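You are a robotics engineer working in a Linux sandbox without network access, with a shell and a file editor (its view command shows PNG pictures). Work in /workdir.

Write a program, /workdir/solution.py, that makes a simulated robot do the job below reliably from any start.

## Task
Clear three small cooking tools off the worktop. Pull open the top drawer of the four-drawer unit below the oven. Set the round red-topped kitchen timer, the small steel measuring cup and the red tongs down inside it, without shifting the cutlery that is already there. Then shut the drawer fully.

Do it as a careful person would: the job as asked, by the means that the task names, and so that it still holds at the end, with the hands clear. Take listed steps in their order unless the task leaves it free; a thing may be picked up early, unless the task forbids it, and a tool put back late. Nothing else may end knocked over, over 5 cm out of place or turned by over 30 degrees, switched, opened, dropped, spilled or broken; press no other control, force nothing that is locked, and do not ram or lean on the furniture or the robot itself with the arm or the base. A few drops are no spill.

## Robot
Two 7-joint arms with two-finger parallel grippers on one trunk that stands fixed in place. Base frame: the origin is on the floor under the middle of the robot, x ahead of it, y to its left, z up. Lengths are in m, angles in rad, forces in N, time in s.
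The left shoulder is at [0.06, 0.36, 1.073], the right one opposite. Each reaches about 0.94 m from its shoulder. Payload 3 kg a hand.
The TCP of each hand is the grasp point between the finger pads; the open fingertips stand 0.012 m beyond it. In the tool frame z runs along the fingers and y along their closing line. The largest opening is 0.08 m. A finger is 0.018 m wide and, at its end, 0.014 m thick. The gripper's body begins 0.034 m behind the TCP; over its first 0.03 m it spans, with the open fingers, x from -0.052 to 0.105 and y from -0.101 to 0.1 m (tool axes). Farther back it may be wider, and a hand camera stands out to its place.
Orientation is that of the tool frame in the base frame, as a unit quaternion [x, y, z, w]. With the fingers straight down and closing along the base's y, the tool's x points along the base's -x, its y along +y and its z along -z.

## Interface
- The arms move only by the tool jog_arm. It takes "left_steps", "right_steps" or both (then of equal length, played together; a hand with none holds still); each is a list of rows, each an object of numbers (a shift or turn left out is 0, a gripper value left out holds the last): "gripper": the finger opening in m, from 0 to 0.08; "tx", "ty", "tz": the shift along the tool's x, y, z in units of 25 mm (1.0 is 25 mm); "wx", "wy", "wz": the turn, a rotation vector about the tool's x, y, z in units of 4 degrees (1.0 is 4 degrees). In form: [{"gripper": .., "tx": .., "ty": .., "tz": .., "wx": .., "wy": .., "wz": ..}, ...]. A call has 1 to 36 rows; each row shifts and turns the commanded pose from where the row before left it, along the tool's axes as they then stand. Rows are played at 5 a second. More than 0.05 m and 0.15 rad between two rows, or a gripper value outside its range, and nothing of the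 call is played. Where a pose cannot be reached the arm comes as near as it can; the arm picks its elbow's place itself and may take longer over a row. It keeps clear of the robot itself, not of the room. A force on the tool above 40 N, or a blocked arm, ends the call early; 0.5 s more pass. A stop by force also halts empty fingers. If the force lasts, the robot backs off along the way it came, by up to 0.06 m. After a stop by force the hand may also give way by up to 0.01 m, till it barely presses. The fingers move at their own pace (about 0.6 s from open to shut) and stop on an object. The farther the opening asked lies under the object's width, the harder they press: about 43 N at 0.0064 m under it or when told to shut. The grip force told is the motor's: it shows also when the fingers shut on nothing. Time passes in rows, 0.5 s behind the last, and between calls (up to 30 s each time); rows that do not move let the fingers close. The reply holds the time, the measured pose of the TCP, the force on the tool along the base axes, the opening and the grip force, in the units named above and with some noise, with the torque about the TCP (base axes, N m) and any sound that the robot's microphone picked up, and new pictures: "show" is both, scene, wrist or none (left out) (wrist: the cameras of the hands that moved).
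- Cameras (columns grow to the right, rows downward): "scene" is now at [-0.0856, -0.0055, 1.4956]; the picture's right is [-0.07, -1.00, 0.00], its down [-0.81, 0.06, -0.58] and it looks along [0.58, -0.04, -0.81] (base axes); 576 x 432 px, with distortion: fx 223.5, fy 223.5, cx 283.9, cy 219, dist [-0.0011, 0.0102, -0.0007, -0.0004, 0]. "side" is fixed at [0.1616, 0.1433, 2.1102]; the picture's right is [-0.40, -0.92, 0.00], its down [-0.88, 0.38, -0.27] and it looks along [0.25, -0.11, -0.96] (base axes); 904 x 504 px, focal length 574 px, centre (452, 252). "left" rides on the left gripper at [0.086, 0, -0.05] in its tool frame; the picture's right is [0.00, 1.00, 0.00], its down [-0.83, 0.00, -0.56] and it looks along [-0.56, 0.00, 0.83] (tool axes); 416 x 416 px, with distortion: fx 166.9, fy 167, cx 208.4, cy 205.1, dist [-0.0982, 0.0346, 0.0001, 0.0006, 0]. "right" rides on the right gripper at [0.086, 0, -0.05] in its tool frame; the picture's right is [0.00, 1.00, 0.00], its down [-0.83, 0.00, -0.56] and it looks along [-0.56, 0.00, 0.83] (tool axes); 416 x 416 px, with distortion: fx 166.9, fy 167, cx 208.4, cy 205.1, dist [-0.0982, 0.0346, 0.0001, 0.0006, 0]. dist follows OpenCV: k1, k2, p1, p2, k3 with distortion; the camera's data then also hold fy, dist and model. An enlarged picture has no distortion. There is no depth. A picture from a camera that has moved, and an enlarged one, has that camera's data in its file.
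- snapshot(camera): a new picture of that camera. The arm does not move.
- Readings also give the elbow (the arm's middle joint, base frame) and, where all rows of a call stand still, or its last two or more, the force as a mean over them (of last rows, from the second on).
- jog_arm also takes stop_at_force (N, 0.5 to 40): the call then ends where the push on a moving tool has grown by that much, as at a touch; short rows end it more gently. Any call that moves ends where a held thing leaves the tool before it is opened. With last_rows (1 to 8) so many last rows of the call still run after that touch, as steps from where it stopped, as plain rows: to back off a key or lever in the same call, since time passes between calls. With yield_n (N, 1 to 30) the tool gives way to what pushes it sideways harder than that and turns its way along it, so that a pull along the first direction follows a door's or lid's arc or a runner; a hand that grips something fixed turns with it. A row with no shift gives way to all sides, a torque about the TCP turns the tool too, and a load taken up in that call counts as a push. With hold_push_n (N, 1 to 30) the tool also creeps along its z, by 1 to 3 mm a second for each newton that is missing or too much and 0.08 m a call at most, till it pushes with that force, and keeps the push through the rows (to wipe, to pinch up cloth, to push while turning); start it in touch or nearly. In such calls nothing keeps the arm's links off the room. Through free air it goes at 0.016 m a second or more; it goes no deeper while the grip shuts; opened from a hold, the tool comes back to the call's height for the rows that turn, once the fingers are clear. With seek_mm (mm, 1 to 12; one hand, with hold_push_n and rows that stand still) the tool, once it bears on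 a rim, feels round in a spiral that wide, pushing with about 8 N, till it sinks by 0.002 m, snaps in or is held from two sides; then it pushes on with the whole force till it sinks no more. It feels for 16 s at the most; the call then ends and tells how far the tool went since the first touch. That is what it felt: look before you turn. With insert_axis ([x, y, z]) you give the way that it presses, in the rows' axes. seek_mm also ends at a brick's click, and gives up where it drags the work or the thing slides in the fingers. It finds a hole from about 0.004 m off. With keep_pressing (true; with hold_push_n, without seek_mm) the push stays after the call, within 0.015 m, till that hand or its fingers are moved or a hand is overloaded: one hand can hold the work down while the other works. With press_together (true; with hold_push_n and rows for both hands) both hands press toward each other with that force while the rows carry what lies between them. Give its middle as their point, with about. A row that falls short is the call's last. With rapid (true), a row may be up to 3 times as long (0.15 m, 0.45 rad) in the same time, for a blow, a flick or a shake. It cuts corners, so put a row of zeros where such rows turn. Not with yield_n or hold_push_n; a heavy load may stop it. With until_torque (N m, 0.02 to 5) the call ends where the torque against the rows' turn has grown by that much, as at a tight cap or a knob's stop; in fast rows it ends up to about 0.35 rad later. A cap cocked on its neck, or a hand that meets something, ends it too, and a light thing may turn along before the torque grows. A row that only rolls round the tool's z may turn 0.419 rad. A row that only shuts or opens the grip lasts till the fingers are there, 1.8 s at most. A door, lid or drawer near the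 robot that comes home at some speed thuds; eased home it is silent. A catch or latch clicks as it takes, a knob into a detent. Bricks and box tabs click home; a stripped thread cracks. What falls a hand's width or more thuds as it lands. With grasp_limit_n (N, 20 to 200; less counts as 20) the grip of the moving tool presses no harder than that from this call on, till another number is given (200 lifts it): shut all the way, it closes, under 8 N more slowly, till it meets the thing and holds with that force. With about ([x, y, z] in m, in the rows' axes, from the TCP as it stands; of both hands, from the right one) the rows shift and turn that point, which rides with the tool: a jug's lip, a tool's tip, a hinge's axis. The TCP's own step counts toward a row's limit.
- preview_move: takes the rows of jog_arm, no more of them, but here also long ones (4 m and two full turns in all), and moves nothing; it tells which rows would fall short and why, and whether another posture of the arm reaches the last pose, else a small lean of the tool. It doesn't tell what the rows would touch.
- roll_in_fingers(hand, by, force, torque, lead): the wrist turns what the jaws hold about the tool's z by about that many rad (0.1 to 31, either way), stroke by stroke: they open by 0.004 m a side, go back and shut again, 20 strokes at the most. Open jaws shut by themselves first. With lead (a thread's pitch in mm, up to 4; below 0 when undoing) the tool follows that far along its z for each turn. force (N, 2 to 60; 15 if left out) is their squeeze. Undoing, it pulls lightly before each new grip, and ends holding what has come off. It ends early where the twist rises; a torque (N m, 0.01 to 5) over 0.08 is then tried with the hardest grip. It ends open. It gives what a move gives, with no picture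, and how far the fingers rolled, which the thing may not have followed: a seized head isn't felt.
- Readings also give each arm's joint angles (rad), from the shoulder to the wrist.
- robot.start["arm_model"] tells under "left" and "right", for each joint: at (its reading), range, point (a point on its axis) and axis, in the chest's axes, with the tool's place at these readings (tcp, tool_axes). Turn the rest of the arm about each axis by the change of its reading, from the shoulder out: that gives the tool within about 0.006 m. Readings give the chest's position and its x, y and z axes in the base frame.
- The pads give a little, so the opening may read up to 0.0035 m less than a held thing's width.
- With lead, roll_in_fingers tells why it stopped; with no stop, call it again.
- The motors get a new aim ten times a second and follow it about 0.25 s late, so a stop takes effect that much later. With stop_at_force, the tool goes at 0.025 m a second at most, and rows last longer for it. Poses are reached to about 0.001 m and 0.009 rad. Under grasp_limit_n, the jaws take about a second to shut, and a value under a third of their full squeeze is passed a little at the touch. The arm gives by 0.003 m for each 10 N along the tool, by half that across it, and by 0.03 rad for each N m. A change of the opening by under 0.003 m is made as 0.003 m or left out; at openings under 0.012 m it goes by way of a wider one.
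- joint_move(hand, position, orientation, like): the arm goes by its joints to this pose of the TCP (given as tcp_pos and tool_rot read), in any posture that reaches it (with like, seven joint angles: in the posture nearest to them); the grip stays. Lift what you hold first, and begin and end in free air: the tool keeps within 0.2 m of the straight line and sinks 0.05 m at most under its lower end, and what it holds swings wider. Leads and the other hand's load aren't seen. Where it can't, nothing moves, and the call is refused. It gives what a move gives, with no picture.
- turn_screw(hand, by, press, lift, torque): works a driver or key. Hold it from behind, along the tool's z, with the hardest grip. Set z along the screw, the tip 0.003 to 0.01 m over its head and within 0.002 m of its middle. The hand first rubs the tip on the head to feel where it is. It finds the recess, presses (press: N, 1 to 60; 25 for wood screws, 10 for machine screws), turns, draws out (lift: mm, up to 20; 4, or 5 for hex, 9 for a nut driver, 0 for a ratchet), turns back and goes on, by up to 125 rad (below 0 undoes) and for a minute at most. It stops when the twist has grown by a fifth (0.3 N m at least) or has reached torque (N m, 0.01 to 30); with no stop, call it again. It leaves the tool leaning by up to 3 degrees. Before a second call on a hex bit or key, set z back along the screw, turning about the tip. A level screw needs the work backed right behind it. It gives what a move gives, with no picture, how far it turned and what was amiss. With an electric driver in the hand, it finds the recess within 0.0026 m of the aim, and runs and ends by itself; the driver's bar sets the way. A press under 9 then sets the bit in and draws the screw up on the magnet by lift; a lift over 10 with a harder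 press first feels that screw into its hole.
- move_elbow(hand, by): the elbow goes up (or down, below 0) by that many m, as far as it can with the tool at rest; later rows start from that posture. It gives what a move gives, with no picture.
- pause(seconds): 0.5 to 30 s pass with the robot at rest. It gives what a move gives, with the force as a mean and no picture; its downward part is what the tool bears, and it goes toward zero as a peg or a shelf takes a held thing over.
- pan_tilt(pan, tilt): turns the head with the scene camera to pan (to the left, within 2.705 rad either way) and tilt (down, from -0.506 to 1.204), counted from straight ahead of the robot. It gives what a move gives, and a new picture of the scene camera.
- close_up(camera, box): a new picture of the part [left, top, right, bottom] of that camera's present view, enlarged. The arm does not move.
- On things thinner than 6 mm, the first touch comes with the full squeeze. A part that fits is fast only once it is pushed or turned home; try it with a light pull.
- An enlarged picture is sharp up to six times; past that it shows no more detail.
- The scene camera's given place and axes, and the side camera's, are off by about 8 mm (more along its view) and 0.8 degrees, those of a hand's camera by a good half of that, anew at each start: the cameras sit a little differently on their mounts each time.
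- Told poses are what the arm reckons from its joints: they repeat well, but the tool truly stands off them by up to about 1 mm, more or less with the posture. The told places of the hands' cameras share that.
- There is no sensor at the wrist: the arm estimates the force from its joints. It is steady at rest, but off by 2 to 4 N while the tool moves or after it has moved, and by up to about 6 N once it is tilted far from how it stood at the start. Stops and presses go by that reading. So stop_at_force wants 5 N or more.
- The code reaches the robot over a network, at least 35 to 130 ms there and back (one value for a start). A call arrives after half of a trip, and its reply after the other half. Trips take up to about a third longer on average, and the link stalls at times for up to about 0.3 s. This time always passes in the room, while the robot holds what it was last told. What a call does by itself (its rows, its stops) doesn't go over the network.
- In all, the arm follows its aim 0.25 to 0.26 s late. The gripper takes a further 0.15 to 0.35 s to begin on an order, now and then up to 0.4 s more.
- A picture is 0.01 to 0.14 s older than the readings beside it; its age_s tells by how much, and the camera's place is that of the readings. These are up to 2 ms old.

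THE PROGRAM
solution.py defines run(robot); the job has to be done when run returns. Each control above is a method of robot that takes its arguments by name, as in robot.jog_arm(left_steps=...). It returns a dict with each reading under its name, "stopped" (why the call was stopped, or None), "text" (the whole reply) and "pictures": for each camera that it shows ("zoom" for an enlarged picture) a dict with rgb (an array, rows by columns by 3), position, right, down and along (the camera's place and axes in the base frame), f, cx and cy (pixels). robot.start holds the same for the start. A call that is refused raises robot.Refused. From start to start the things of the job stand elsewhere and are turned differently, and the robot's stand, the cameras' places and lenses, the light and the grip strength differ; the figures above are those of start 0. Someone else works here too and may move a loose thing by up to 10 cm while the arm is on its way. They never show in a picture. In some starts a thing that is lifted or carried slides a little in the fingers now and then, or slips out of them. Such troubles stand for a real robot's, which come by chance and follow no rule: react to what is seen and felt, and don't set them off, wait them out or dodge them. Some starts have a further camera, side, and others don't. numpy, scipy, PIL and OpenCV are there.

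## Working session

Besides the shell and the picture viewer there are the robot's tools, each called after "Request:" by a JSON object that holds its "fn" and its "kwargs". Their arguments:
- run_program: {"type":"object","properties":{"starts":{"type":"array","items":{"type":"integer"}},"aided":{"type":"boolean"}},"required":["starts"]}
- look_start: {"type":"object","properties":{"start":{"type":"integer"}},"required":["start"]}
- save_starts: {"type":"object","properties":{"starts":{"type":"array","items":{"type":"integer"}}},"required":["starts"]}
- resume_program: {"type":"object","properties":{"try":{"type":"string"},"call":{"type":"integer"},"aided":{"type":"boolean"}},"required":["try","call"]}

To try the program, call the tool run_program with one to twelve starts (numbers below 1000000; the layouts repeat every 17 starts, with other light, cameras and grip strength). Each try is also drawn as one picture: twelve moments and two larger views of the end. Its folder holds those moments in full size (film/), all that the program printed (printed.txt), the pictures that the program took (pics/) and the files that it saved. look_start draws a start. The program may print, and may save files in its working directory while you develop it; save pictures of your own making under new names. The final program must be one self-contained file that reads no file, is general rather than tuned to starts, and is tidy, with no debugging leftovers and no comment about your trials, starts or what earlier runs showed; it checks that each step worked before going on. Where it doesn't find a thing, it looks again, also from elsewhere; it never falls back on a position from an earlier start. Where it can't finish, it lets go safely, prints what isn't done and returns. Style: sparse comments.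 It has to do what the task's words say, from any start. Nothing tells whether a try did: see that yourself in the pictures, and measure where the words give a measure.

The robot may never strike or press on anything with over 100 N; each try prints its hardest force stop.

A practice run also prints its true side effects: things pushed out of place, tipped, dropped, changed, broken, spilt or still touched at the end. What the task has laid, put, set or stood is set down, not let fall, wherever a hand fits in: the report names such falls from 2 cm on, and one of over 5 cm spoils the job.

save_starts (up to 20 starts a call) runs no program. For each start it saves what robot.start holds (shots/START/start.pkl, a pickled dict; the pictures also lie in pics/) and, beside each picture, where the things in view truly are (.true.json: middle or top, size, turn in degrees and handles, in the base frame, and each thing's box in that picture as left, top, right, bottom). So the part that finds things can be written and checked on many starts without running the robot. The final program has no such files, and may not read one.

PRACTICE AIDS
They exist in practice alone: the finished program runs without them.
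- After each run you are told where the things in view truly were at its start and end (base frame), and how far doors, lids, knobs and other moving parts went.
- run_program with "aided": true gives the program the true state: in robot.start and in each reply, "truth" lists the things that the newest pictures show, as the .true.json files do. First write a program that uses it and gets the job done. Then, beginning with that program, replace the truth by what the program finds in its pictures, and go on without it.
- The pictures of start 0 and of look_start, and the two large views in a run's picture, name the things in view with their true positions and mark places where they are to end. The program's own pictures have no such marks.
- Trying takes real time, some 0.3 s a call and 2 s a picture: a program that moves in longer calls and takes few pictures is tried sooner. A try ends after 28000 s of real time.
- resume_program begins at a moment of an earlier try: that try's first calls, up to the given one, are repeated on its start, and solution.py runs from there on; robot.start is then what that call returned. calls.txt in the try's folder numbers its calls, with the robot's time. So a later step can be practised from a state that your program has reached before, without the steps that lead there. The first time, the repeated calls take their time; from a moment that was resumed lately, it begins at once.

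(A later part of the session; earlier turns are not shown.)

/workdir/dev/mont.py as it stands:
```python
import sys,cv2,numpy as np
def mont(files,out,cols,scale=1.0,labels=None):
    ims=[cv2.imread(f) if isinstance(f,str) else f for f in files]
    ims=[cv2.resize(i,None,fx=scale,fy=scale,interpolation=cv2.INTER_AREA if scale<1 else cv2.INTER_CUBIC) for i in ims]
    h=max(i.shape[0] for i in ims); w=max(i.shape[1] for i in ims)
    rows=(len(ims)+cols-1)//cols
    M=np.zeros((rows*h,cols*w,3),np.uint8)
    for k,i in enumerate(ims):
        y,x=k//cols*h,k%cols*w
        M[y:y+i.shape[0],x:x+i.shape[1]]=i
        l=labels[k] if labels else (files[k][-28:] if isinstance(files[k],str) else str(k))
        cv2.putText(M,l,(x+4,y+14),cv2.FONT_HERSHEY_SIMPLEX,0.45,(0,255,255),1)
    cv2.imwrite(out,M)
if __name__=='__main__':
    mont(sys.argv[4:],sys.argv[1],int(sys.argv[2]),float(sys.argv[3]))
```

View /workdir/dev/m2.png

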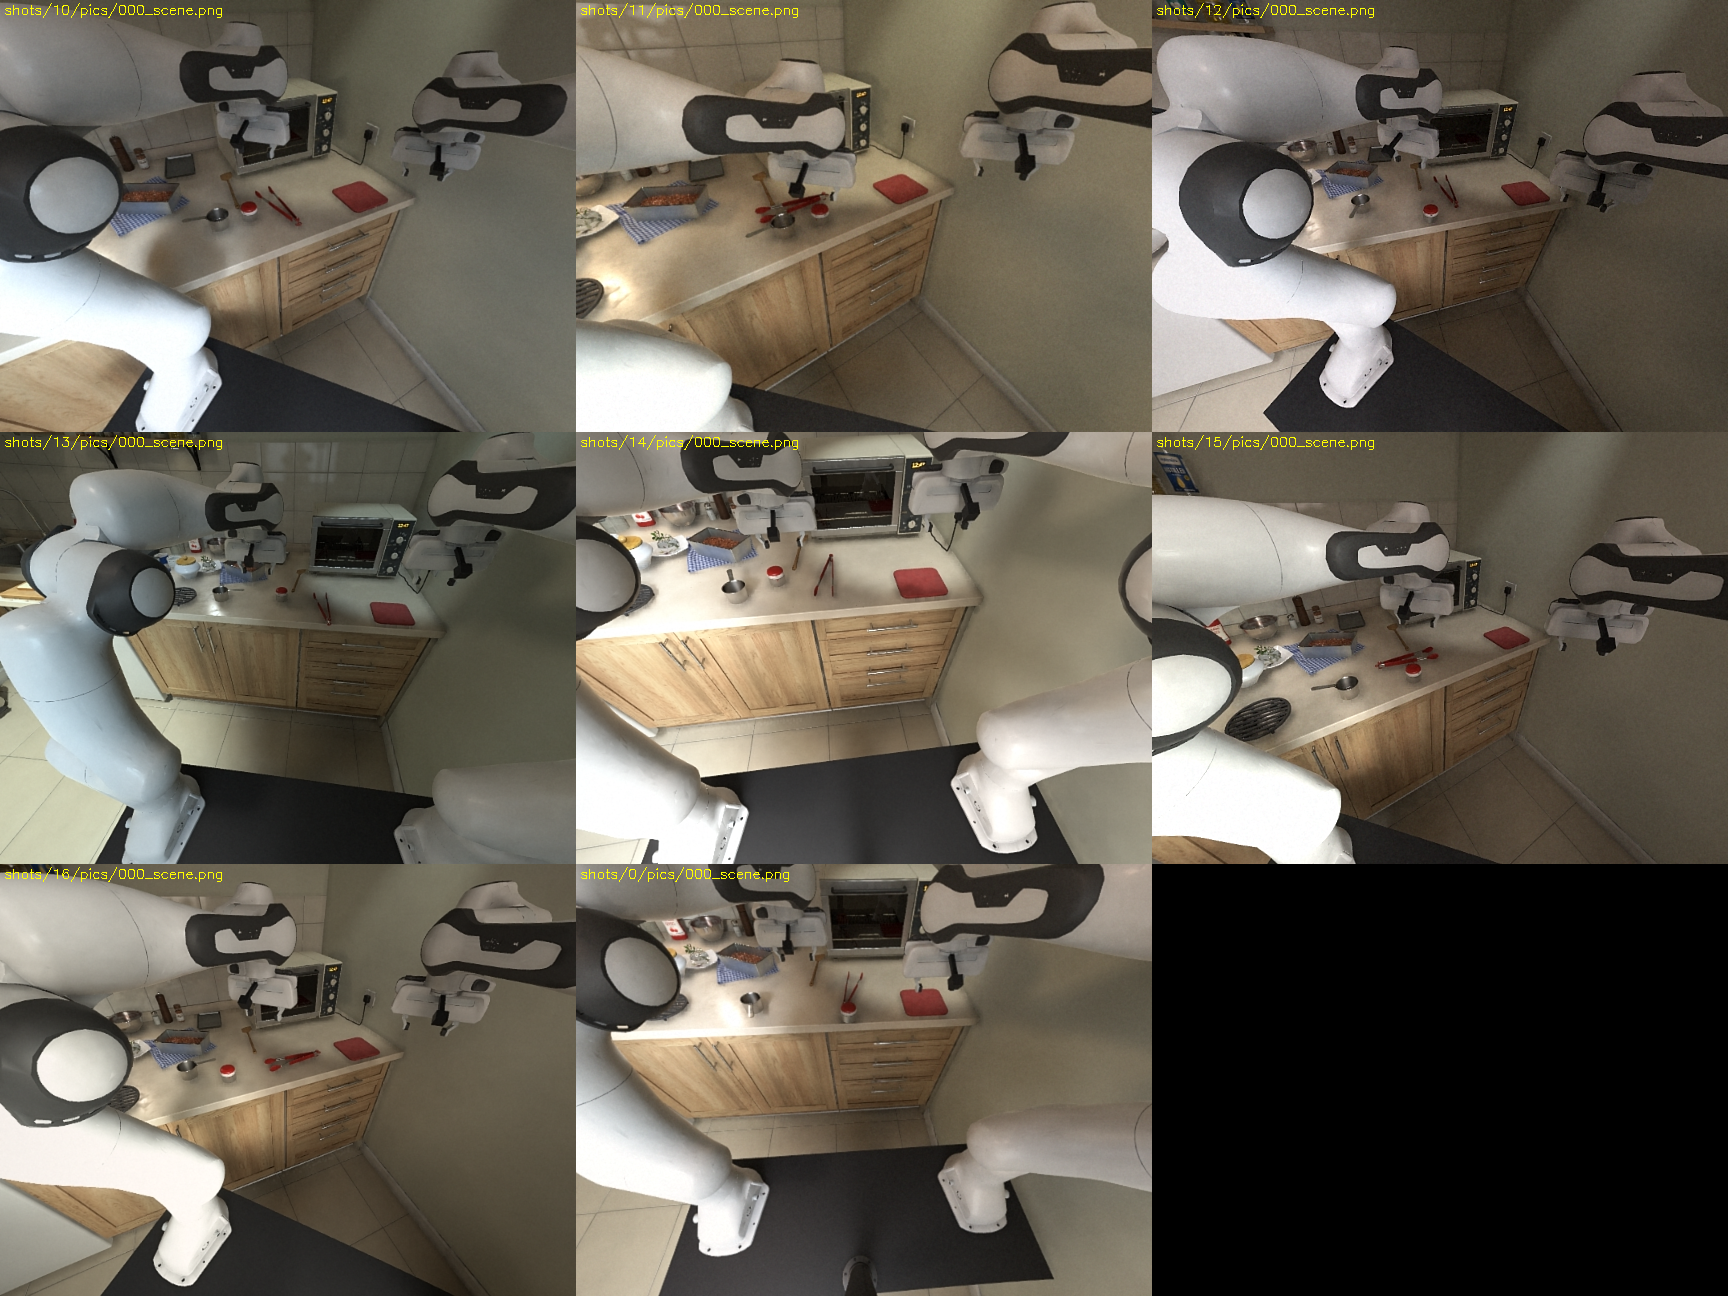

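```bash
cd /workdir; cat > dev/kit.py <<'E'
import json,glob,pickle,sys,numpy as np
def truth(s):
    T={}
    for f in glob.glob(f'/workdir/shots/{s}/pics/*.true.json'):
        for t in json.load(open(f))['things']:
            T[t['name']]=t
    return T
def frame(T):
    d=T['top drawer']; a=-np.array(d['axis'][:2]); a/=np.linalg.norm(a)
    return np.array(d['handles'][0][:2]),np.array([a,[-a[1],a[0]]])
if __name__=='__main__':
  for s in range(34):
    T=truth(s); o,R=frame(T); ya=np.degrees(np.arctan2(R[0,1],R[0,0]))
    st=pickle.load(open(f'shots/{s}/start.pkl','rb'))
    out=f'{s:2d} yaw {ya:3.0f} base {np.round(R@-o,2)} '
    for n in ['kitchen timer','measuring cup','tongs']:
        t=T[n]; out+=f" {n[-5:]} {np.round(R@(t['centre'][:2]-o),2)} {(t['yaw']-ya+180)%360-180:4.0f}"
    print(out, 'side' in st['pictures'], st['pictures']['scene']['f'], st['pictures']['left']['f'],st['pictures']['scene']['rgb'].shape,st['pictures']['left']['rgb'].shape)
    for n in T:
        if n not in ['kitchen timer','measuring cup','tongs','dial','top drawer'] and s<17: print('         ',n,np.round(R@(T[n]['centre'][:2]-o),3))
E
python3 dev/kit.py
```

```text
 0 yaw  -0 base [-0.62  0.22]  timer [0.04 0.2 ]  155 g cup [0.08 0.59] -166 tongs [0.23 0.2 ]  -14 True 223.5 166.9 (432, 576, 3) (416, 416, 3)
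          pot holder [ 0.118 -0.12 ]
 1 yaw  45 base [-0.57  0.66]  timer [0.1  0.54]   29 g cup [0.17 0.75]   38 tongs [0.1  0.25] -160 True 271.2 166.9 (432, 576, 3) (416, 416, 3)
 2 yaw  45 base [-0.47  0.66]  timer [0.23 0.54]   51 g cup [0.08 0.39]  158 tongs [0.1  0.24]  167 True 237.6 166.9 (432, 576, 3) (416, 416, 3)
          wooden spatula [0.424 0.354]
 3 yaw  -0 base [-0.62  0.22]  timer [0.2  0.36]   93 g cup [0.17 0.5 ] -147 tongs [0.19 0.2 ]   -9 True 278.4 166.9 (432, 576, 3) (416, 416, 3)
          pot holder [ 0.118 -0.12 ]
 4 yaw  45 base [-0.62  0.46]  timer [0.06 0.51]   66 g cup [0.23 0.61]  121 tongs [0.13 0.36]   31 True 242.0 166.9 (432, 576, 3) (416, 416, 3)
 5 yaw  45 base [-0.62  0.51]  timer [0.11 0.3 ]  -30 g cup [0.18 0.6 ] -138 tongs [0.23 0.32]  -90 True 284.4 166.9 (432, 576, 3) (416, 416, 3)
 6 yaw  45 base [-0.52  0.31]  timer [0.15 0.32]  -93 g cup [0.14 0.63]  -58 tongs [0.23 0.32]  -90 True 223.7 166.9 (432, 576, 3) (416, 416, 3)
          pot holder [ 0.119 -0.12 ]
 7 yaw  45 base [-0.57  0.56]  timer [0.14 0.36] -150 g cup [0.11 0.65]    0 tongs [0.16 0.23]  -16 True 220.7 166.9 (432, 576, 3) (416, 416, 3)
 8 yaw  45 base [-0.62  0.42]  timer [0.25 0.24]  -83 g cup [0.18 0.69]  169 tongs [0.18 0.46]    6 True 280.4 166.9 (432, 576, 3) (416, 416, 3)
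          pot holder [ 0.117 -0.12 ]
 9 yaw  45 base [-0.57  0.66]  timer [0.08 0.28]   37 g cup [0.07 0.5 ] -115 tongs [0.21 0.28]  -84 True 297.8 166.9 (432, 576, 3) (416, 416, 3)
10 yaw  45 base [-0.47  0.46]  timer [0.2  0.35]   98 g cup [0.22 0.5 ]   78 tongs [0.21 0.23]    8 True 240.6 166.9 (432, 576, 3) (416, 416, 3)
          pot holder [ 0.117 -0.12 ]
          wooden spatula [0.423 0.355]
          oven door [0.491 0.093]
11 yaw  45 base [-0.57  0.51]  timer [0.11 0.26] -142 g cup [0.11 0.43]   95 tongs [0.22 0.31]   88 True 271.1 166.9 (432, 576, 3) (416, 416, 3)
12 yaw  45 base [-0.62  0.47]  timer [0.05 0.38]  -39 g cup [0.16 0.67]  160 tongs [0.23 0.26]    0 True 221.0 166.9 (432, 576, 3) (416, 416, 3)
13 yaw  -0 base [-0.77  0.26]  timer [0.19 0.42] -165 g cup [0.17 0.7 ]  -82 tongs [0.12 0.22]   10 True 222.7 166.9 (432, 576, 3) (416, 416, 3)
14 yaw  -0 base [-0.62  0.22]  timer [0.2  0.43]  -74 g cup [0.16 0.58]   19 tongs [0.2  0.22]  171 True 259.5 166.9 (432, 576, 3) (416, 416, 3)
          pot holder [ 0.118 -0.12 ]
15 yaw  45 base [-0.57  0.66]  timer [0.07 0.44]   48 g cup [0.13 0.72]   73 tongs [0.21 0.4 ]  -98 True 231.2 166.9 (432, 576, 3) (416, 416, 3)
16 yaw  45 base [-0.62  0.51]  timer [0.13 0.53]  -95 g cup [0.22 0.64]  -86 tongs [0.13 0.22]   92 True 221.6 166.9 (432, 576, 3) (416, 416, 3)
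17 yaw  -0 base [-0.62  0.22]  timer [0.04 0.2 ]  155 g cup [0.08 0.59] -166 tongs [0.23 0.2 ]  -14 True 287.6 166.9 (432, 576, 3) (416, 416, 3)
18 yaw  45 base [-0.57  0.66]  timer [0.1  0.54]   29 g cup [0.17 0.75]   38 tongs [0.1  0.25] -160 True 258.6 166.9 (432, 576, 3) (416, 416, 3)
19 yaw  45 base [-0.47  0.67]  timer [0.23 0.54]   51 g cup [0.08 0.39]  158 tongs [0.1  0.25]  167 True 280.8 166.9 (432, 576, 3) (416, 416, 3)
20 yaw  -0 base [-0.62  0.22]  timer [0.2  0.36]   93 g cup [0.17 0.5 ] -147 tongs [0.19 0.2 ]   -9 True 233.5 166.9 (432, 576, 3) (416, 416, 3)
21 yaw  45 base [-0.62  0.47]  timer [0.06 0.51]   66 g cup [0.23 0.61]  121 tongs [0.13 0.36]   31 True 226.5 166.9 (432, 576, 3) (416, 416, 3)
22 yaw  45 base [-0.62  0.51]  timer [0.11 0.3 ]  -30 g cup [0.18 0.6 ] -138 tongs [0.23 0.32]  -90 True 271.0 166.9 (432, 576, 3) (416, 416, 3)
23 yaw  45 base [-0.52  0.31]  timer [0.15 0.32]  -93 g cup [0.14 0.63]  -58 tongs [0.23 0.32]  -90 True 279.3 166.9 (432, 576, 3) (416, 416, 3)
24 yaw  45 base [-0.57  0.56]  timer [0.14 0.36] -150 g cup [0.11 0.65]    0 tongs [0.16 0.23]  -16 True 219.7 166.9 (432, 576, 3) (416, 416, 3)
25 yaw  45 base [-0.62  0.42]  timer [0.25 0.24]  -83 g cup [0.18 0.69]  169 tongs [0.18 0.46]    6 True 266.9 166.9 (432, 576, 3) (416, 416, 3)
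26 yaw  45 base [-0.57  0.66]  timer [0.08 0.28]   37 g cup [0.07 0.5 ] -115 tongs [0.21 0.28]  -84 True 270.3 166.9 (432, 576, 3) (416, 416, 3)
27 yaw  45 base [-0.47  0.47]  timer [0.2  0.35]   98 g cup [0.22 0.5 ]   78 tongs [0.21 0.23]    8 True 226.0 166.9 (432, 576, 3) (416, 416, 3)
28 yaw  45 base [-0.57  0.51]  timer [0.11 0.26] -142 g cup [0.11 0.43]   95 tongs [0.22 0.31]   88 True 293.9 166.9 (432, 576, 3) (416, 416, 3)
29 yaw  45 base [-0.62  0.47]  timer [0.05 0.38]  -39 g cup [0.16 0.67]  160 tongs [0.23 0.26]    0 True 219.8 166.9 (432, 576, 3) (416, 416, 3)
30 yaw  -0 base [-0.77  0.26]  timer [0.19 0.42] -165 g cup [0.17 0.7 ]  -82 tongs [0.12 0.22]   10 True 259.6 166.9 (432, 576, 3) (416, 416, 3)
31 yaw  -0 base [-0.62  0.22]  timer [0.2  0.43]  -74 g cup [0.16 0.58]   19 tongs [0.2  0.22]  171 True 227.6 166.9 (432, 576, 3) (416, 416, 3)
32 yaw  45 base [-0.57  0.66]  timer [0.07 0.44]   48 g cup [0.13 0.72]   73 tongs [0.21 0.4 ]  -98 True 243.7 166.9 (432, 576, 3) (416, 416, 3)
33 yaw  45 base [-0.62  0.51]  timer [0.13 0.53]  -95 g cup [0.22 0.64]  -86 tongs [0.13 0.22]   92 True 234.2 166.9 (432, 576, 3) (416, 416, 3)
```

```bash
cd /workdir; cat > dev/cam.py <<'E'
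import numpy as np, cv2, json, pickle
def load(path):
    p=json.load(open(path+'.json')); p={k:(np.array(v) if isinstance(v,list) else v) for k,v in p.items()}
    p['rgb']=cv2.imread(path+'.png')[:,:,::-1].copy(); return p
def K(p): return np.array([[p['f'],0,p['cx']],[0,p.get('fy',p['f']),p['cy']],[0,0,1.]])
def Rm(p): return np.array([p['right'],p['down'],p['along']],float)
def rays(p,uv):
    uv=np.asarray(uv,float).reshape(-1,1,2)
    d=np.asarray(p.get('dist',np.zeros(5)),float)
    n=cv2.undistortPointsIter(uv,K(p),d,None,None,(3,50,1e-9)).reshape(-1,2)
    return np.c_[n,np.ones(len(n))]@Rm(p)
def onz(p,uv,z):
    r=rays(p,uv); o=np.array(p['position']); return o+r*((z-o[2])/r[:,2])[:,None]
def proj(p,X):
    X=np.asarray(X,float); c=(X-p['position'])@Rm(p).T
    x,y=c[...,0]/c[...,2],c[...,1]/c[...,2]
    k1,k2,p1,p2,k3=p.get('dist',np.zeros(5)); r=x*x+y*y; g=1+r*(k1+r*(k2+r*k3))
    return np.stack([p['f']*(x*g+2*p1*x*y+p2*(r+2*x*x))+p['cx'],p.get('fy',p['f'])*(y*g+p1*(r+2*y*y)+2*p2*x*y)+p['cy']],-1)
E
cd dev; python3 -c "
from cam import *
p=load('../shots/0/pics/000_side')
print(onz(p,[(689,305),(767,446),(400,435)],0.74))
p=load('../shots/0/pics/000_scene')
print(onz(p,[(436,279),(477,414),(160,296)],0.74))
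print(onz(p,[(402,158),(252,160),(60,168)],0.91))
"
cd ..; python3 dev/mont.py dev/m1.png 2 1 shots/{1,6,13,4}/pics/000_side.png
```

```text
[[ 0.16952131 -0.48531483  0.74      ]
 [-0.18301087 -0.48470745  0.74      ]
 [ 0.17029996  0.26861963  0.74      ]]
[[ 0.15721405 -0.55330839  0.74      ]
 [-0.18881024 -0.48835648  0.74      ]
 [ 0.16576633  0.38994816  0.74      ]]
[[ 0.59383603 -0.52560639  0.91      ]
 [ 0.624468    0.07061795  0.91      ]
 [ 0.62556465  0.79373661  0.91      ]]
```

View /workdir/dev/m1.png

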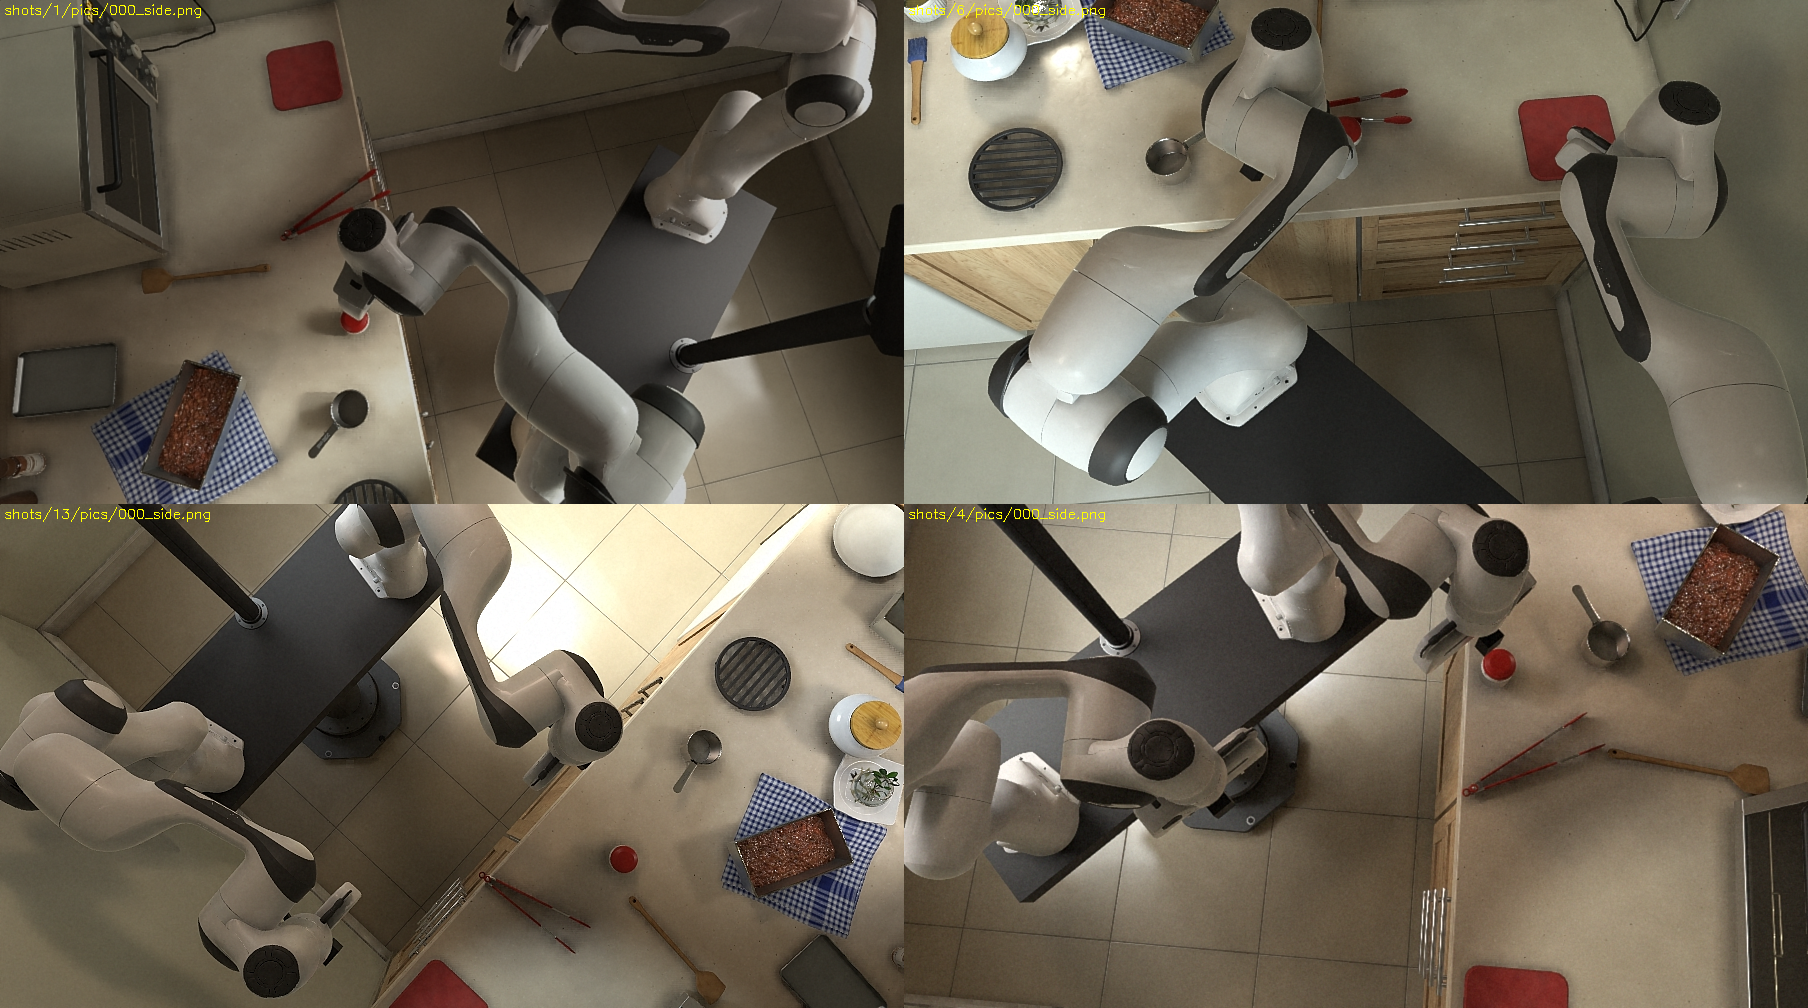

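```bash
cd /workdir; cat > dev/kin.py <<'E'
import numpy as np
from scipy.spatial.transform import Rotation as Rot
def skew(a): return np.array([[0,-a[2],a[1]],[a[2],0,-a[0]],[-a[1],a[0],0]])
class Model:
    def __init__(s,start,side):
        m=start['arm_model'][side]; C=np.array(start['chest axes'],float).T; c=np.array(start['chest position'])
        s.at=np.array(m['at']); s.lo,s.hi=np.array(m['range']).T
        s.pt=np.array(m['point'])@C.T+c; s.ax=np.array(m['axis'])@C.T; s.ax/=np.linalg.norm(s.ax,axis=1)[:,None]
        s.tcp=C@m['tcp']+c; s.R=Rot.from_matrix(C@np.array(m['tool_axes']).T).as_matrix()
        s.K=[skew(a) for a in s.ax]; s.K2=[k@k for k in s.K]
    def fk(s,q):
        R=np.eye(3); t=np.zeros(3); P=np.empty((7,3)); A=np.empty((7,3))
        for i,d in enumerate(np.asarray(q)-s.at):
            P[i]=R@s.pt[i]+t; A[i]=R@s.ax[i]
            R=R@(np.eye(3)+np.sin(d)*s.K[i]+(1-np.cos(d))*s.K2[i]); t=P[i]-R@s.pt[i]
        return R@s.tcp+t,R@s.R,P,A
    def ik(s,p,R,q,n=60,null=0.0):
        q=np.array(q,float)
        for _ in range(n):
            x,X,P,A=s.fk(q)
            e=np.r_[p-x,0.3*Rot.from_matrix(R@X.T).as_rotvec()]
            if np.linalg.norm(e)<3e-4: return q,True
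            J=np.r_[np.cross(A,x-P).T,0.3*A.T]
            Ji=J.T@np.linalg.inv(J@J.T+1e-4*np.eye(6))
            d=Ji@e
            if null:
                u=(2*q-s.lo-s.hi)/(s.hi-s.lo)
                d+=(np.eye(7)-Ji@J)@(-null*u**7)
            d*=min(1,0.3/np.abs(d).max())
            q=np.clip(q+d,s.lo+0.02,s.hi-0.02)
        return q,False
def handle_R(inward,tilt,yaw,sign):
    a=np.arctan2(inward[1],inward[0])+yaw
    z=np.array([np.cos(a)*np.cos(tilt),np.sin(a)*np.cos(tilt),-np.sin(tilt)])
    x=sign*np.array([-np.sin(a),np.cos(a),0.])
    return np.array([x,np.cross(z,x),z]).T
E
cd dev; cat > t1.py <<'E'
from kin import *; from kit import *
np.set_printoptions(precision=2,suppress=True,linewidth=200)
rng=np.random.default_rng(0)
for s in [0,1,6,13]:
    st=pickle.load(open(f'../shots/{s}/start.pkl','rb')); T=truth(s); o,R=frame(T)
    M=Model(st,'right'); h=np.r_[o,0.797]; inw=np.r_[R[0],0]
    print('start',s, M.fk(st['right_joint angles'])[0], st['right_tcp_pos'])
    for tilt in [15]:
      for yaw in [-40,-20,0,20,40]:
        for sign in [1,-1]:
            Rt=handle_R(inw,np.radians(tilt),np.radians(yaw),sign); best=None
            for k in range(12):
                q,ok=M.ik(h,Rt,rng.uniform(M.lo,M.hi) if k else M.at,100,0.1)
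                if not ok: continue
                q0=q; mg=9; 
                for d in np.arange(0,0.36,0.03):
                    q,ok=M.ik(h-inw*d,Rt,q,30,0.1)
                    if not ok: break
                    mg=min(mg,(q-M.lo).min(),(M.hi-q).min())
                sc=(d,mg)
                if best is None or sc>best[0]: best=(sc,q0,q)
            if best: print(tilt,yaw,sign,np.round(best[0],2),best[1],best[2], 'elbow_k',R@(M.fk(best[2])[2][3][:2]-o),M.fk(best[2])[2][3][2].round(2))
E
python3 t1.py
```

```text
start 0 [ 0.46 -0.25  1.16] [0.459, -0.2485, 1.1576]
15 -40 1 [0.33 0.32] [ 0.07  0.75  0.48  2.15 -1.99  1.47 -1.98] [ 0.31  0.67  0.79  2.71 -1.45  1.75 -1.44] elbow_k [-0.34 -0.02] 1.28
15 -40 -1 [0.33 0.32] [-0.33  0.99  0.87  2.18 -2.25  1.76  1.01] [-0.1   1.1   1.06  2.71 -1.67  2.24  1.7 ] elbow_k [-0.25 -0.1 ] 1.18
15 -20 1 [0.33 0.15] [-0.16  0.72  0.58  2.31 -2.44  1.39 -1.99] [ 0.18  0.74  0.87  2.88 -1.81  1.9  -1.47] elbow_k [-0.32 -0.04] 1.27
15 -20 -1 [0.33 0.16] [ 1.36  0.95 -0.87  2.19 -2.05  0.61  1.71] [ 1.92  0.5  -0.54  2.87 -1.43  1.03  1.71] elbow_k [-0.59  0.07] 1.32
15 0 1 [0.33 0.07] [ 1.47  1.08 -0.95  2.26 -2.62  0.72 -0.9 ] [ 2.27  0.66 -0.72  2.97 -1.74  0.91 -1.16] elbow_k [-0.67  0.08] 1.28
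15 0 -1 [0.33 0.05] [ 1.14  0.78 -0.69  2.3  -2.65  0.9   1.9 ] [ 1.46  0.45 -0.13  2.99 -1.89  1.33  1.88] elbow_k [-0.52  0.06] 1.32
15 20 1 [0.3  0.02] [-0.75  0.88  0.82  2.33  2.84  0.96 -2.13] [-1.34  1.16  0.53  3.02  2.28  1.29 -2.68] elbow_k [-0.44 -0.44] 1.14
15 20 -1 [0.3  0.02] [-0.75  0.88  0.82  2.33  2.84  0.96  1.02] [-1.37  1.17  0.53  3.02  2.27  1.27  0.44] elbow_k [-0.45 -0.45] 1.13
15 40 1 [0.33 0.03] [ 2.03 -1.33 -2.05  2.15  2.38  0.38 -2.32] [ 1.55 -1.1  -2.49  3.01  2.03  0.75 -2.57] elbow_k [-0.51 -0.46] 1.16
15 40 -1 [0.33 0.03] [ 2.08 -1.25 -2.08  2.17  2.36  0.44  0.92] [ 1.58 -1.08 -2.49  3.01  2.03  0.78  0.58] elbow_k [-0.5  -0.45] 1.16
start 1 [ 0.51 -0.24  1.23] [0.5114, -0.2439, 1.2305]
15 -40 1 [0.15 0.02] [-0.06  1.36  0.7   1.08 -2.84  0.64 -2.48] [ 0.42  0.84 -0.14  1.78 -2.84  0.77 -1.62] elbow_k [-0.51  0.25] 1.22
15 -40 -1 [0.15 0.05] [ 0.36  1.23 -0.02  1.01 -2.54  0.47  1.11] [ 0.4   0.83 -0.12  1.78 -2.84  0.78  1.51] elbow_k [-0.51  0.25] 1.22
15 -20 1 [0.03 0.05] [ 0.18  1.6   0.31  0.81 -0.33 -0.53  1.48] [-0.01  1.51  0.57  1.13 -0.31 -0.56  1.16] elbow_k [-0.52  0.17] 1.02
15 -20 -1 [0.03 0.07] [ 0.07  1.64  0.64  0.86 -0.34 -0.51 -2.  ] [-0.04  1.54  0.65  1.14 -0.31 -0.56 -2.07] elbow_k [-0.53  0.17] 1.02
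15 0 1 [0.33 0.47] [ 0.43  1.24 -0.21  1.05  2.36  0.68 -0.81] [ 0.1   0.65 -0.21  2.24  2.21  1.24 -1.27] elbow_k [-0.59  0.19] 1.28
15 20 1 [0.33 0.36] [ 0.09  1.37  0.3   0.86  1.48  0.77 -0.62] [-0.49  0.74  0.31  2.07  1.58  1.07 -1.21] elbow_k [-0.68  0.12] 1.25
15 20 -1 [0.33 0.02] [-0.28  1.71  1.23  0.95  0.23  0.45 -3.43] [-1.4   1.61  1.12  2.19 -0.07  0.28 -3.45] elbow_k [-0.9   0.07] 1.03
start 6 [0.54 0.01 1.16] [0.54, 0.0084, 1.1607]
15 -40 1 [0.33 0.4 ] [ 1.7   1.33 -1.05  1.65 -1.48  0.28 -1.86] [ 2.41  1.03 -1.02  2.64 -1.86  0.51 -1.2 ] elbow_k [-0.67  0.31] 1.2
15 -40 -1 [0.33 0.34] [ 1.42  1.04 -0.63  1.66 -1.81  0.61  1.24] [ 1.85  0.57 -0.61  2.69 -1.98  1.03  1.73] elbow_k [-0.58  0.19] 1.3
15 -20 1 [0.33 0.2 ] [ 0.93  0.84 -0.11  1.77 -2.6   0.8  -1.77] [ 1.2   0.44 -0.16  2.83 -2.56  1.37 -1.44] elbow_k [-0.53  0.09] 1.33
15 -20 -1 [0.33 0.2 ] [ 0.95  0.85 -0.13  1.77 -2.59  0.79  1.38] [ 1.11  0.43 -0.09  2.84 -2.58  1.39  1.67] elbow_k [-0.53  0.08] 1.33
15 20 1 [0.33 0.24] [ 0.36  0.9   0.36  1.74  2.46  0.71 -1.47] [-0.03  0.48  0.38  2.79  2.39  1.26 -1.77] elbow_k [-0.56 -0.12] 1.32
15 20 -1 [0.33 0.24] [0.48 0.86 0.22 1.75 2.5  0.77 1.75] [0.03 0.47 0.33 2.8  2.39 1.28 1.39] elbow_k [-0.56 -0.11] 1.32
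15 40 1 [0.33 0.37] [ 0.18  0.99  0.52  1.66  1.79  0.7  -1.17] [-0.29  0.55  0.54  2.67  1.88  1.05 -1.66] elbow_k [-0.58 -0.16] 1.31
15 40 -1 [0.33 0.02] [0.52 0.9  0.1  1.68 2.01 0.94 2.06] [0.14 0.47 0.16 2.68 1.95 1.24 1.54] elbow_k [-0.55 -0.1 ] 1.32
start 13 [ 0.56 -0.33  1.23] [0.5641, -0.333, 1.2324]
15 -40 1 [0.33 0.33] [-1.97 -1.4   2.04  1.73 -0.95  0.29 -2.22] [-1.12 -1.15  2.07  2.67 -1.08  0.34 -1.78] elbow_k [-0.77  0.21] 1.17
15 -40 -1 [0.33 0.41] [ 0.54  0.91 -0.27  1.69 -1.78  0.91  1.08] [ 0.88  0.48 -0.15  2.62 -1.69  1.23  1.54] elbow_k [-0.56  0.07] 1.31
15 -20 1 [0.33 0.32] [-2.32 -0.99  2.49  1.75 -2.21  0.59 -1.6 ] [-1.47 -0.73  2.3   2.71 -1.99  0.85 -1.26] elbow_k [-0.67  0.16] 1.27
15 -20 -1 [0.33 0.26] [ 0.21  0.82  0.03  1.82 -2.41  0.92  1.21] [ 0.43  0.44  0.18  2.78 -2.19  1.41  1.59] elbow_k [-0.52  0.01] 1.32
15 0 1 [0.33 0.02] [-2.28 -1.02  2.42  1.82 -2.84  0.69 -1.11] [-1.45 -0.8   2.31  2.81 -2.42  1.04 -0.96] elbow_k [-0.68  0.18] 1.25
15 20 1 [0.33 0.1 ] [-0.46  0.93  0.57  1.81  2.72  0.69 -1.8 ] [-0.89  0.64  0.69  2.87  2.67  1.31 -2.05] elbow_k [-0.51 -0.25] 1.29
15 20 -1 [0.33 0.06] [-0.99  1.61  1.18  1.7   2.8   0.38  0.37] [-1.54  1.22  0.88  2.79  2.48  0.9   0.5 ] elbow_k [-0.63 -0.41] 1.13
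15 40 1 [0.33 0.3 ] [ 2.54 -1.04 -2.43  1.73  2.02  0.55 -1.46] [ 1.82 -0.88 -2.23  2.73  2.17  0.79 -2.1 ] elbow_k [-0.58 -0.35] 1.24
15 40 -1 [0.33 0.03] [ 0.22  0.85 -0.23  1.82  2.36  1.04  2.05] [-0.06  0.43 -0.03  2.82  2.37  1.39  1.5 ] elbow_k [-0.5  -0.11] 1.33
```

```bash
cd /workdir; cat > dev/rob.py <<'E'
from kin import *
import pickle
class Arm:
    def __init__(s,robot,side):
        s.r=robot; s.side=side; s.M=Model(robot.start,side) if 'arm_model' in robot.start else None; s.take(robot.start)
    def take(s,r):
        s.last=r; s.p=np.array(r[s.side+'_tcp_pos']); s.R=Rot.from_quat(r[s.side+'_tool_rot']).as_matrix(); s.q=np.array(r[s.side+'_joint angles'])
        s.f=np.array(r[s.side+'_force']); s.w=r[s.side+'_gripper_width']; return r
    def rep(s,tag):
        print(tag,s.side,'t',s.last['time_s'],s.p,'q',s.q,'F',s.f,'w',s.w,s.last[s.side+'_gripper_force'],s.last['stopped'],flush=True)
    def go(s,p,R=None,step=0.03,turn=0.1,grip=None,**kw):
        R=s.R if R is None else R
        w=Rot.from_matrix(s.R.T@R).as_rotvec(); d=np.array(p)-s.p
        n=int(min(36,max(1,np.ceil(max(np.linalg.norm(d)/step,np.linalg.norm(w)/turn)))))
        rows=[]
        for i in range(n):
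            t=(s.R@Rot.from_rotvec(w*i/n).as_matrix()).T@d/n/0.025; a=np.degrees(w/n)/4
            rows.append(dict(zip(['tx','ty','tz','wx','wy','wz'],map(float,np.r_[t,a]))))
            if grip is not None: rows[-1]['gripper']=grip
        r=s.take(s.r.jog_arm(**{s.side+'_steps':rows},**kw)); s.rep('go err %.4f'%np.linalg.norm(s.p-p)); return r
    def grip(s,w,**kw):
        r=s.take(s.r.jog_arm(**{s.side+'_steps':[{'gripper':w}]},**kw)); s.rep('grip'); return r
    def jm(s,p,R,like):
        r=s.take(s.r.joint_move(hand=s.side,position=list(map(float,p)),orientation=Rot.from_matrix(R).as_quat().tolist(),like=list(map(float,like)))); s.rep('jm'); print('   like',np.round(like,3)); return r
def down(yaw):
    c,s=np.cos(yaw),np.sin(yaw)
    return np.array([[-c,-s,0],[-s,c,0],[0,0,-1.]])
E
cat > solution.py <<'E'
import sys,os; sys.path.insert(0,'/workdir/dev')
from rob import *
np.set_printoptions(precision=4,suppress=True,linewidth=200)
def run(robot):
    print(os.getcwd(), [a for a in dir(robot) if not a.startswith('_')])
    T={t['name']:t for t in robot.start['truth']} if isinstance(robot.start['truth'],list) else robot.start['truth']
    print(T)
    d=T['top drawer']; h=np.array(d['handles'][0]); inw=-np.array(d['axis']); inw/=np.linalg.norm(inw)
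    Rr=Arm(robot,'right'); L=Arm(robot,'left')
    r=robot.close_up(camera='scene',box=[230,110,410,245]); print({k:(v.shape if k=='rgb' else v) for k,v in r['pictures']['zoom'].items()})
    Rt=handle_R(inw,np.radians(15),np.radians(-30),-1)
    pre=h-Rt[:,2]*0.12
    q,ok=Rr.M.ik(pre,Rt,[0.2,0.7,0.4,2.3,-2.0,1.4,1.3],100,0.1); print(q,ok)
    q0=Rr.q.copy()
    for u in np.linspace(0,1,11): print(Rr.M.fk(q0+(q-q0)*u)[0])
    r=Rr.jm(pre,Rt,q); print(r['text'])
    robot.snapshot(camera='right')
    Rr.go(h-Rt[:,2]*0.04,Rt,show='wrist',grip=0.05)
    Rr.go(h-Rt[:,2]*0.002,Rt,stop_at_force=10,show='both')
    Rr.grip(0.0,show='wrist')
    for k in range(3):
        r=Rr.go(Rr.p-inw*0.11,Rt,step=0.015,show='scene'); print(r['text'])
    Rr.grip(0.06)
    robot.close_up(camera='scene',box=[230,130,450,295])
    L.take(Rr.last)
    L.go([0.55,-0.05,1.1],down(np.radians(-60)),show='wrist')
    robot.close_up(camera='left',box=[60,60,356,356])
    robot.snapshot(camera='side')
E
```

```text
(no output)
```

Request:
{"fn": "run_program", "kwargs": {"starts": [0], "aided": true}}

```text
start 0: the program ran to its end; ended at 22 s after 14 calls; force stops 0; side effects: none; picture: runs/003_start0/film.png
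truly, at the start (base frame, m): top drawer middle [0.862, -0.215, 0.779], slid to 0.0 (shut 0.0, open 0.475); kitchen timer middle [0.652, -0.01, 0.927], turned 155.0 degrees; measuring cup middle [0.697, 0.371, 0.936], turned -166.0 degrees; tongs middle [0.843, -0.012, 0.925], turned -14.0 degrees; dial middle [0.652, -0.01, 0.958], turned to 0.0 degrees (shut 0.0, open 355.0); pot holder middle [0.735, -0.335, 0.916]
truly, at the end (base frame, m): top drawer middle [0.534, -0.215, 0.779], slid to 0.3277 (shut 0.0, open 0.475); kitchen timer middle [0.652, -0.01, 0.927], turned 155.0 degrees; top drawer inside top [0.6, -0.215, 0.76], turned -90.0 degrees; measuring cup middle [0.697, 0.371, 0.936], turned -166.0 degrees; tongs middle [0.843, -0.012, 0.925], turned -14.0 degrees; dial middle [0.652, -0.01, 0.958], turned to 0.0 degrees (shut 0.0, open 355.0); teaspoon middle [0.5, -0.173, 0.767], turned -3.0 degrees; teaspoon middle [0.5, -0.285, 0.767], turned 3.0 degrees; teaspoon middle [0.51, -0.229, 0.767], turned 0.0 degrees; fork middle [0.5, -0.117, 0.771], turned 3.0 degrees; spoon middle [0.5, -0.341, 0.769], turned -3.0 degrees; fork middle [0.51, -0.061, 0.771], turned 0.0 degrees; spoon middle [0.51, -0.397, 0.769], turned 0.0 degrees; fork middle [0.5, -0.005, 0.771], turned -3.0 degrees; pot holder middle [0.735, -0.335, 0.916]
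truly, parts that move: top drawer slides from 0 (shut) to 475 (open) mm: 0 at the start, 0 to 327.7 on the way, 327.7 at the end; dial turns from 0 (shut) to 355 (open) degrees: 0 at the start, 0 to 0 on the way, 0 at the end; second drawer slides from 0 (shut) to 475 (open) mm: 0 at the start, 0 to 0 on the way, 0 at the end; third drawer slides from 0 (shut) to 475 (open) mm: 0 at the start, 0 to 0 on the way, 0 at the end
3, 0.415, 2.492, -2.021, 1.473, 1.375]
right_elbow: [0.2841, -0.2759, 1.2948]
right joints allow a turn about the tool's z of: [0.698, -5.061]
chest position: [0.0002, 0.0, 1.0728]
chest axes: [[1.0, 0.0, -0.0001], [0.0, 1.0, 0.0], [0.0001, 0.0, 1.0]]
head pan, tilt: [-0.07, 0.953]
go err 0.0005 right t 13.4 [ 0.3958 -0.2144  0.7965] q [ 0.318  0.538  0.529  2.69  -1.822  1.567  1.527] F [ 1.3  3.3 -3.2] w 0.0145 43.1 None
time_s: 13.4
left_tcp_pos: [0.6554, 0.1441, 1.1547]
left_tool_rot: [0.0, 1.0, 0.0, 0.0]
left_force: [0.8, 0.3, 0.6]
left_ft_torque: [-0.03, 0.18, -0.04]
left_gripper_width: 0.08
left_gripper_force: 0.2
left_joint angles: [0.26, 0.232, 0.101, 1.552, -0.023, 1.36, 0.363]
left_elbow: [0.2051, 0.3129, 1.3619]
right_tcp_pos: [0.3958, -0.2144, 0.7965]
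right_tool_rot: [-0.396, 0.687, -0.528, 0.303]
right_force: [1.3, 3.3, -3.2]
right_ft_torque: [-0.84, -0.5, 0.08]
right_gripper_width: 0.0145
right_gripper_force: 43.1
right_joint angles: [0.318, 0.538, 0.529, 2.69, -1.822, 1.567, 1.527]
right_elbow: [0.2589, -0.251, 1.308]
right joints allow a turn about the tool's z of: [0.524, -5.061]
chest position: [0.0003, 0.0, 1.0728]
chest axes: [[1.0, 0.0, -0.0002], [0.0, 1.0, 0.0], [0.0002, 0.0, 1.0]]
head pan, tilt: [-0.07, 0.953]
go err 0.0012 right t 15.7 [ 0.287  -0.2144  0.7967] q [ 0.442  0.586  0.696  2.794 -1.553  1.667  1.703] F [ 2.   5.  -5.3] w 0.0145 42.9 None
time_s: 15.7
left_tcp_pos: [0.6554, 0.1441, 1.1547]
left_tool_rot: [0.0, 1.0, 0.0, 0.0]
left_force: [1.2, 0.3, 1.0]
left_ft_torque: [-0.13, 0.24, -0.03]
left_gripper_width: 0.08
left_gripper_force: 0.1
left_joint angles: [0.26, 0.232, 0.101, 1.552, -0.023, 1.36, 0.363]
left_elbow: [0.2051, 0.3129, 1.3619]
right_tcp_pos: [0.287, -0.2144, 0.7967]
right_tool_rot: [-0.395, 0.69, -0.525, 0.304]
right_force: [2.0, 5.0, -5.3]
right_ft_torque: [-0.96, -0.46, -0.11]
right_gripper_width: 0.0145
right_gripper_force: 42.9
right_joint angles: [0.442, 0.586, 0.696, 2.794, -1.553, 1.667, 1.703]
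right_elbow: [0.243, -0.2152, 1.3011]
right joints allow a turn about the tool's z of: [0.349, 0.0]
chest position: [0.0003, 0.0, 1.0728]
chest axes: [[1.0, 0.0, -0.0002], [0.0, 1.0, 0.0], [0.0002, 0.0, 1.0]]
head pan, tilt: [-0.07, 0.953]
grip right t 18.2 [ 0.287  -0.2145  0.7966] q [ 0.456  0.599  0.689  2.789 -1.552  1.684  1.689] F [-0.3  1.6 -0.1] w 0.0597 0.1 None
go err 0.0007 left t 21.2 [ 0.5506 -0.0496  1.1001] q [ 0.414  0.278  0.321  1.642 -0.094  1.241 -0.295] F [ 1.6 -0.1  1.4] w 0.08 0.0 None
```

```bash
cd /workdir; ls runs/003_start0 runs/003_start0/*/; cut -c1-260 runs/003_start0/printed.txt | grep -v '^left_\|^right_\|^chest\|^head'; cat runs/003_start0/calls.txt | cut -c1-200
```

```text
runs/003_start0:
calls.txt
film
film.png
pics
printed.txt
solution.py

runs/003_start0/film/:
00_0s.png
01_5s.png
02_5s.png
03_7s.png
04_11s.png
05_11s.png
06_13s.png
07_13s.png
08_16s.png
09_21s.png
10_21s.png
11_22s.png

runs/003_start0/pics/:
000_left.json
000_left.png
000_right.json
000_right.png
000_scene.json
000_scene.png
000_side.json
000_side.png
001_zoom.json
001_zoom.png
003_right.json
003_right.png
004_right.json
004_right.png
006_right.json
006_right.png
006_scene.json
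006_scene.png
007_right.json
007_right.png
008_scene.json
008_scene.png
009_scene.json
009_scene.png
010_scene.json
010_scene.png
012_zoom.json
012_zoom.png
013_left.json
013_left.png
015_zoom.json
015_zoom.png
016_side.json
016_side.png
/workdir/runs/003_start0 ['Refused', 'start']
{'top drawer': {'name': 'top drawer', 'centre': [0.862, -0.215, 0.779], 'handles': [[0.617, -0.215, 0.797]], 'moves': 'slides', 'axis': [-1.0, 0.0, 0.0], 'now': 0.0, 'shut_open': [0.0, 0.475]}, 'kitchen timer': {'name': 'kitchen timer', 'centre': [0.652, -0.01
{'position': array([-0.0856, -0.0055,  1.4956]), 'right': array([-0.0706, -0.9975,  0.    ]), 'down': array([-0.8128,  0.0575, -0.5796]), 'along': array([ 0.5782, -0.0409, -0.8149]), 'f': 715.1, 'cx': 172.4, 'cy': 350.1, 'age_s': 0.046, 'rgb': (435, 576, 3)}
[ 0.2558  0.544   0.486   2.4104 -1.9082  1.4558  1.2575] True
[ 0.4595 -0.2486  1.1578]
[ 0.4644 -0.2633  1.113 ]
[ 0.4699 -0.2769  1.0752]
[ 0.4773 -0.2873  1.0428]
[ 0.4871 -0.2924  1.0141]
[ 0.4988 -0.2904  0.9869]
[ 0.5108 -0.2802  0.9595]
[ 0.5212 -0.2613  0.9302]
[ 0.5274 -0.2337  0.8984]
[ 0.5266 -0.1985  0.8641]
[ 0.5166 -0.157   0.8281]
jm right t 3.6 [ 0.517  -0.1571  0.8277] q [ 0.258  0.545  0.482  2.409 -1.906  1.454  1.255] F [-0.9  1.6 -0.1] w 0.08 0.1 None
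   like [ 0.256  0.544  0.486  2.41  -1.908  1.456  1.257]
time_s: 3.6
go err 0.0011 right t 5.0 [ 0.5832 -0.1951  0.8082] q [ 0.195  0.623  0.375  2.299 -2.068  1.367  1.239] F [-0.4  2.7 -1. ] w 0.0499 0.1 None
go err 0.0012 right t 7.3 [ 0.6149 -0.2151  0.7976] q [ 0.169  0.67   0.328  2.231 -2.131  1.328  1.222] F [-0.7  3.5 -0.2] w 0.0499 0.1 None
grip right t 8.9 [ 0.6146 -0.2144  0.796 ] q [ 0.18   0.681  0.325  2.224 -2.124  1.347  1.206] F [ 0.1  4.5 -1.9] w 0.0139 42.7 None
go err 0.0009 right t 11.2 [ 0.5055 -0.2142  0.7962] q [ 0.222  0.583  0.415  2.492 -2.021  1.473  1.375] F [ 0.8  3.9 -1. ] w 0.0145 42.8 None
time_s: 11.2
right joints allow a turn about the tool's z of: [0.698, -5.061]
go err 0.0005 right t 13.4 [ 0.3958 -0.2144  0.7965] q [ 0.318  0.538  0.529  2.69  -1.822  1.567  1.527] F [ 1.3  3.3 -3.2] w 0.0145 43.1 None
time_s: 13.4
right joints allow a turn about the tool's z of: [0.524, -5.061]
go err 0.0012 right t 15.7 [ 0.287  -0.2144  0.7967] q [ 0.442  0.586  0.696  2.794 -1.553  1.667  1.703] F [ 2.   5.  -5.3] w 0.0145 42.9 None
time_s: 15.7
right joints allow a turn about the tool's z of: [0.349, 0.0]
grip right t 18.2 [ 0.287  -0.2145  0.7966] q [ 0.456  0.599  0.689  2.789 -1.552  1.684  1.689] F [-0.3  1.6 -0.1] w 0.0597 0.1 None
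go err 0.0007 left t 21.2 [ 0.5506 -0.0496  1.1001] q [ 0.414  0.278  0.321  1.642 -0.094  1.241 -0.295] F [ 1.6 -0.1  1.4] w 0.08 0.0 None
1 0.1 s close_up
2 3.6 s joint_move
3 3.8 s snapshot
4 5.0 s jog_arm
5 7.3 s jog_arm
6 8.9 s jog_arm
7 11.2 s jog_arm
8 13.4 s jog_arm
9 15.7 s jog_arm
10 18.2 s jog_arm
11 18.3 s close_up
12 21.2 s jog_arm
13 21.3 s close_up
14 21.4 s snapshot
```

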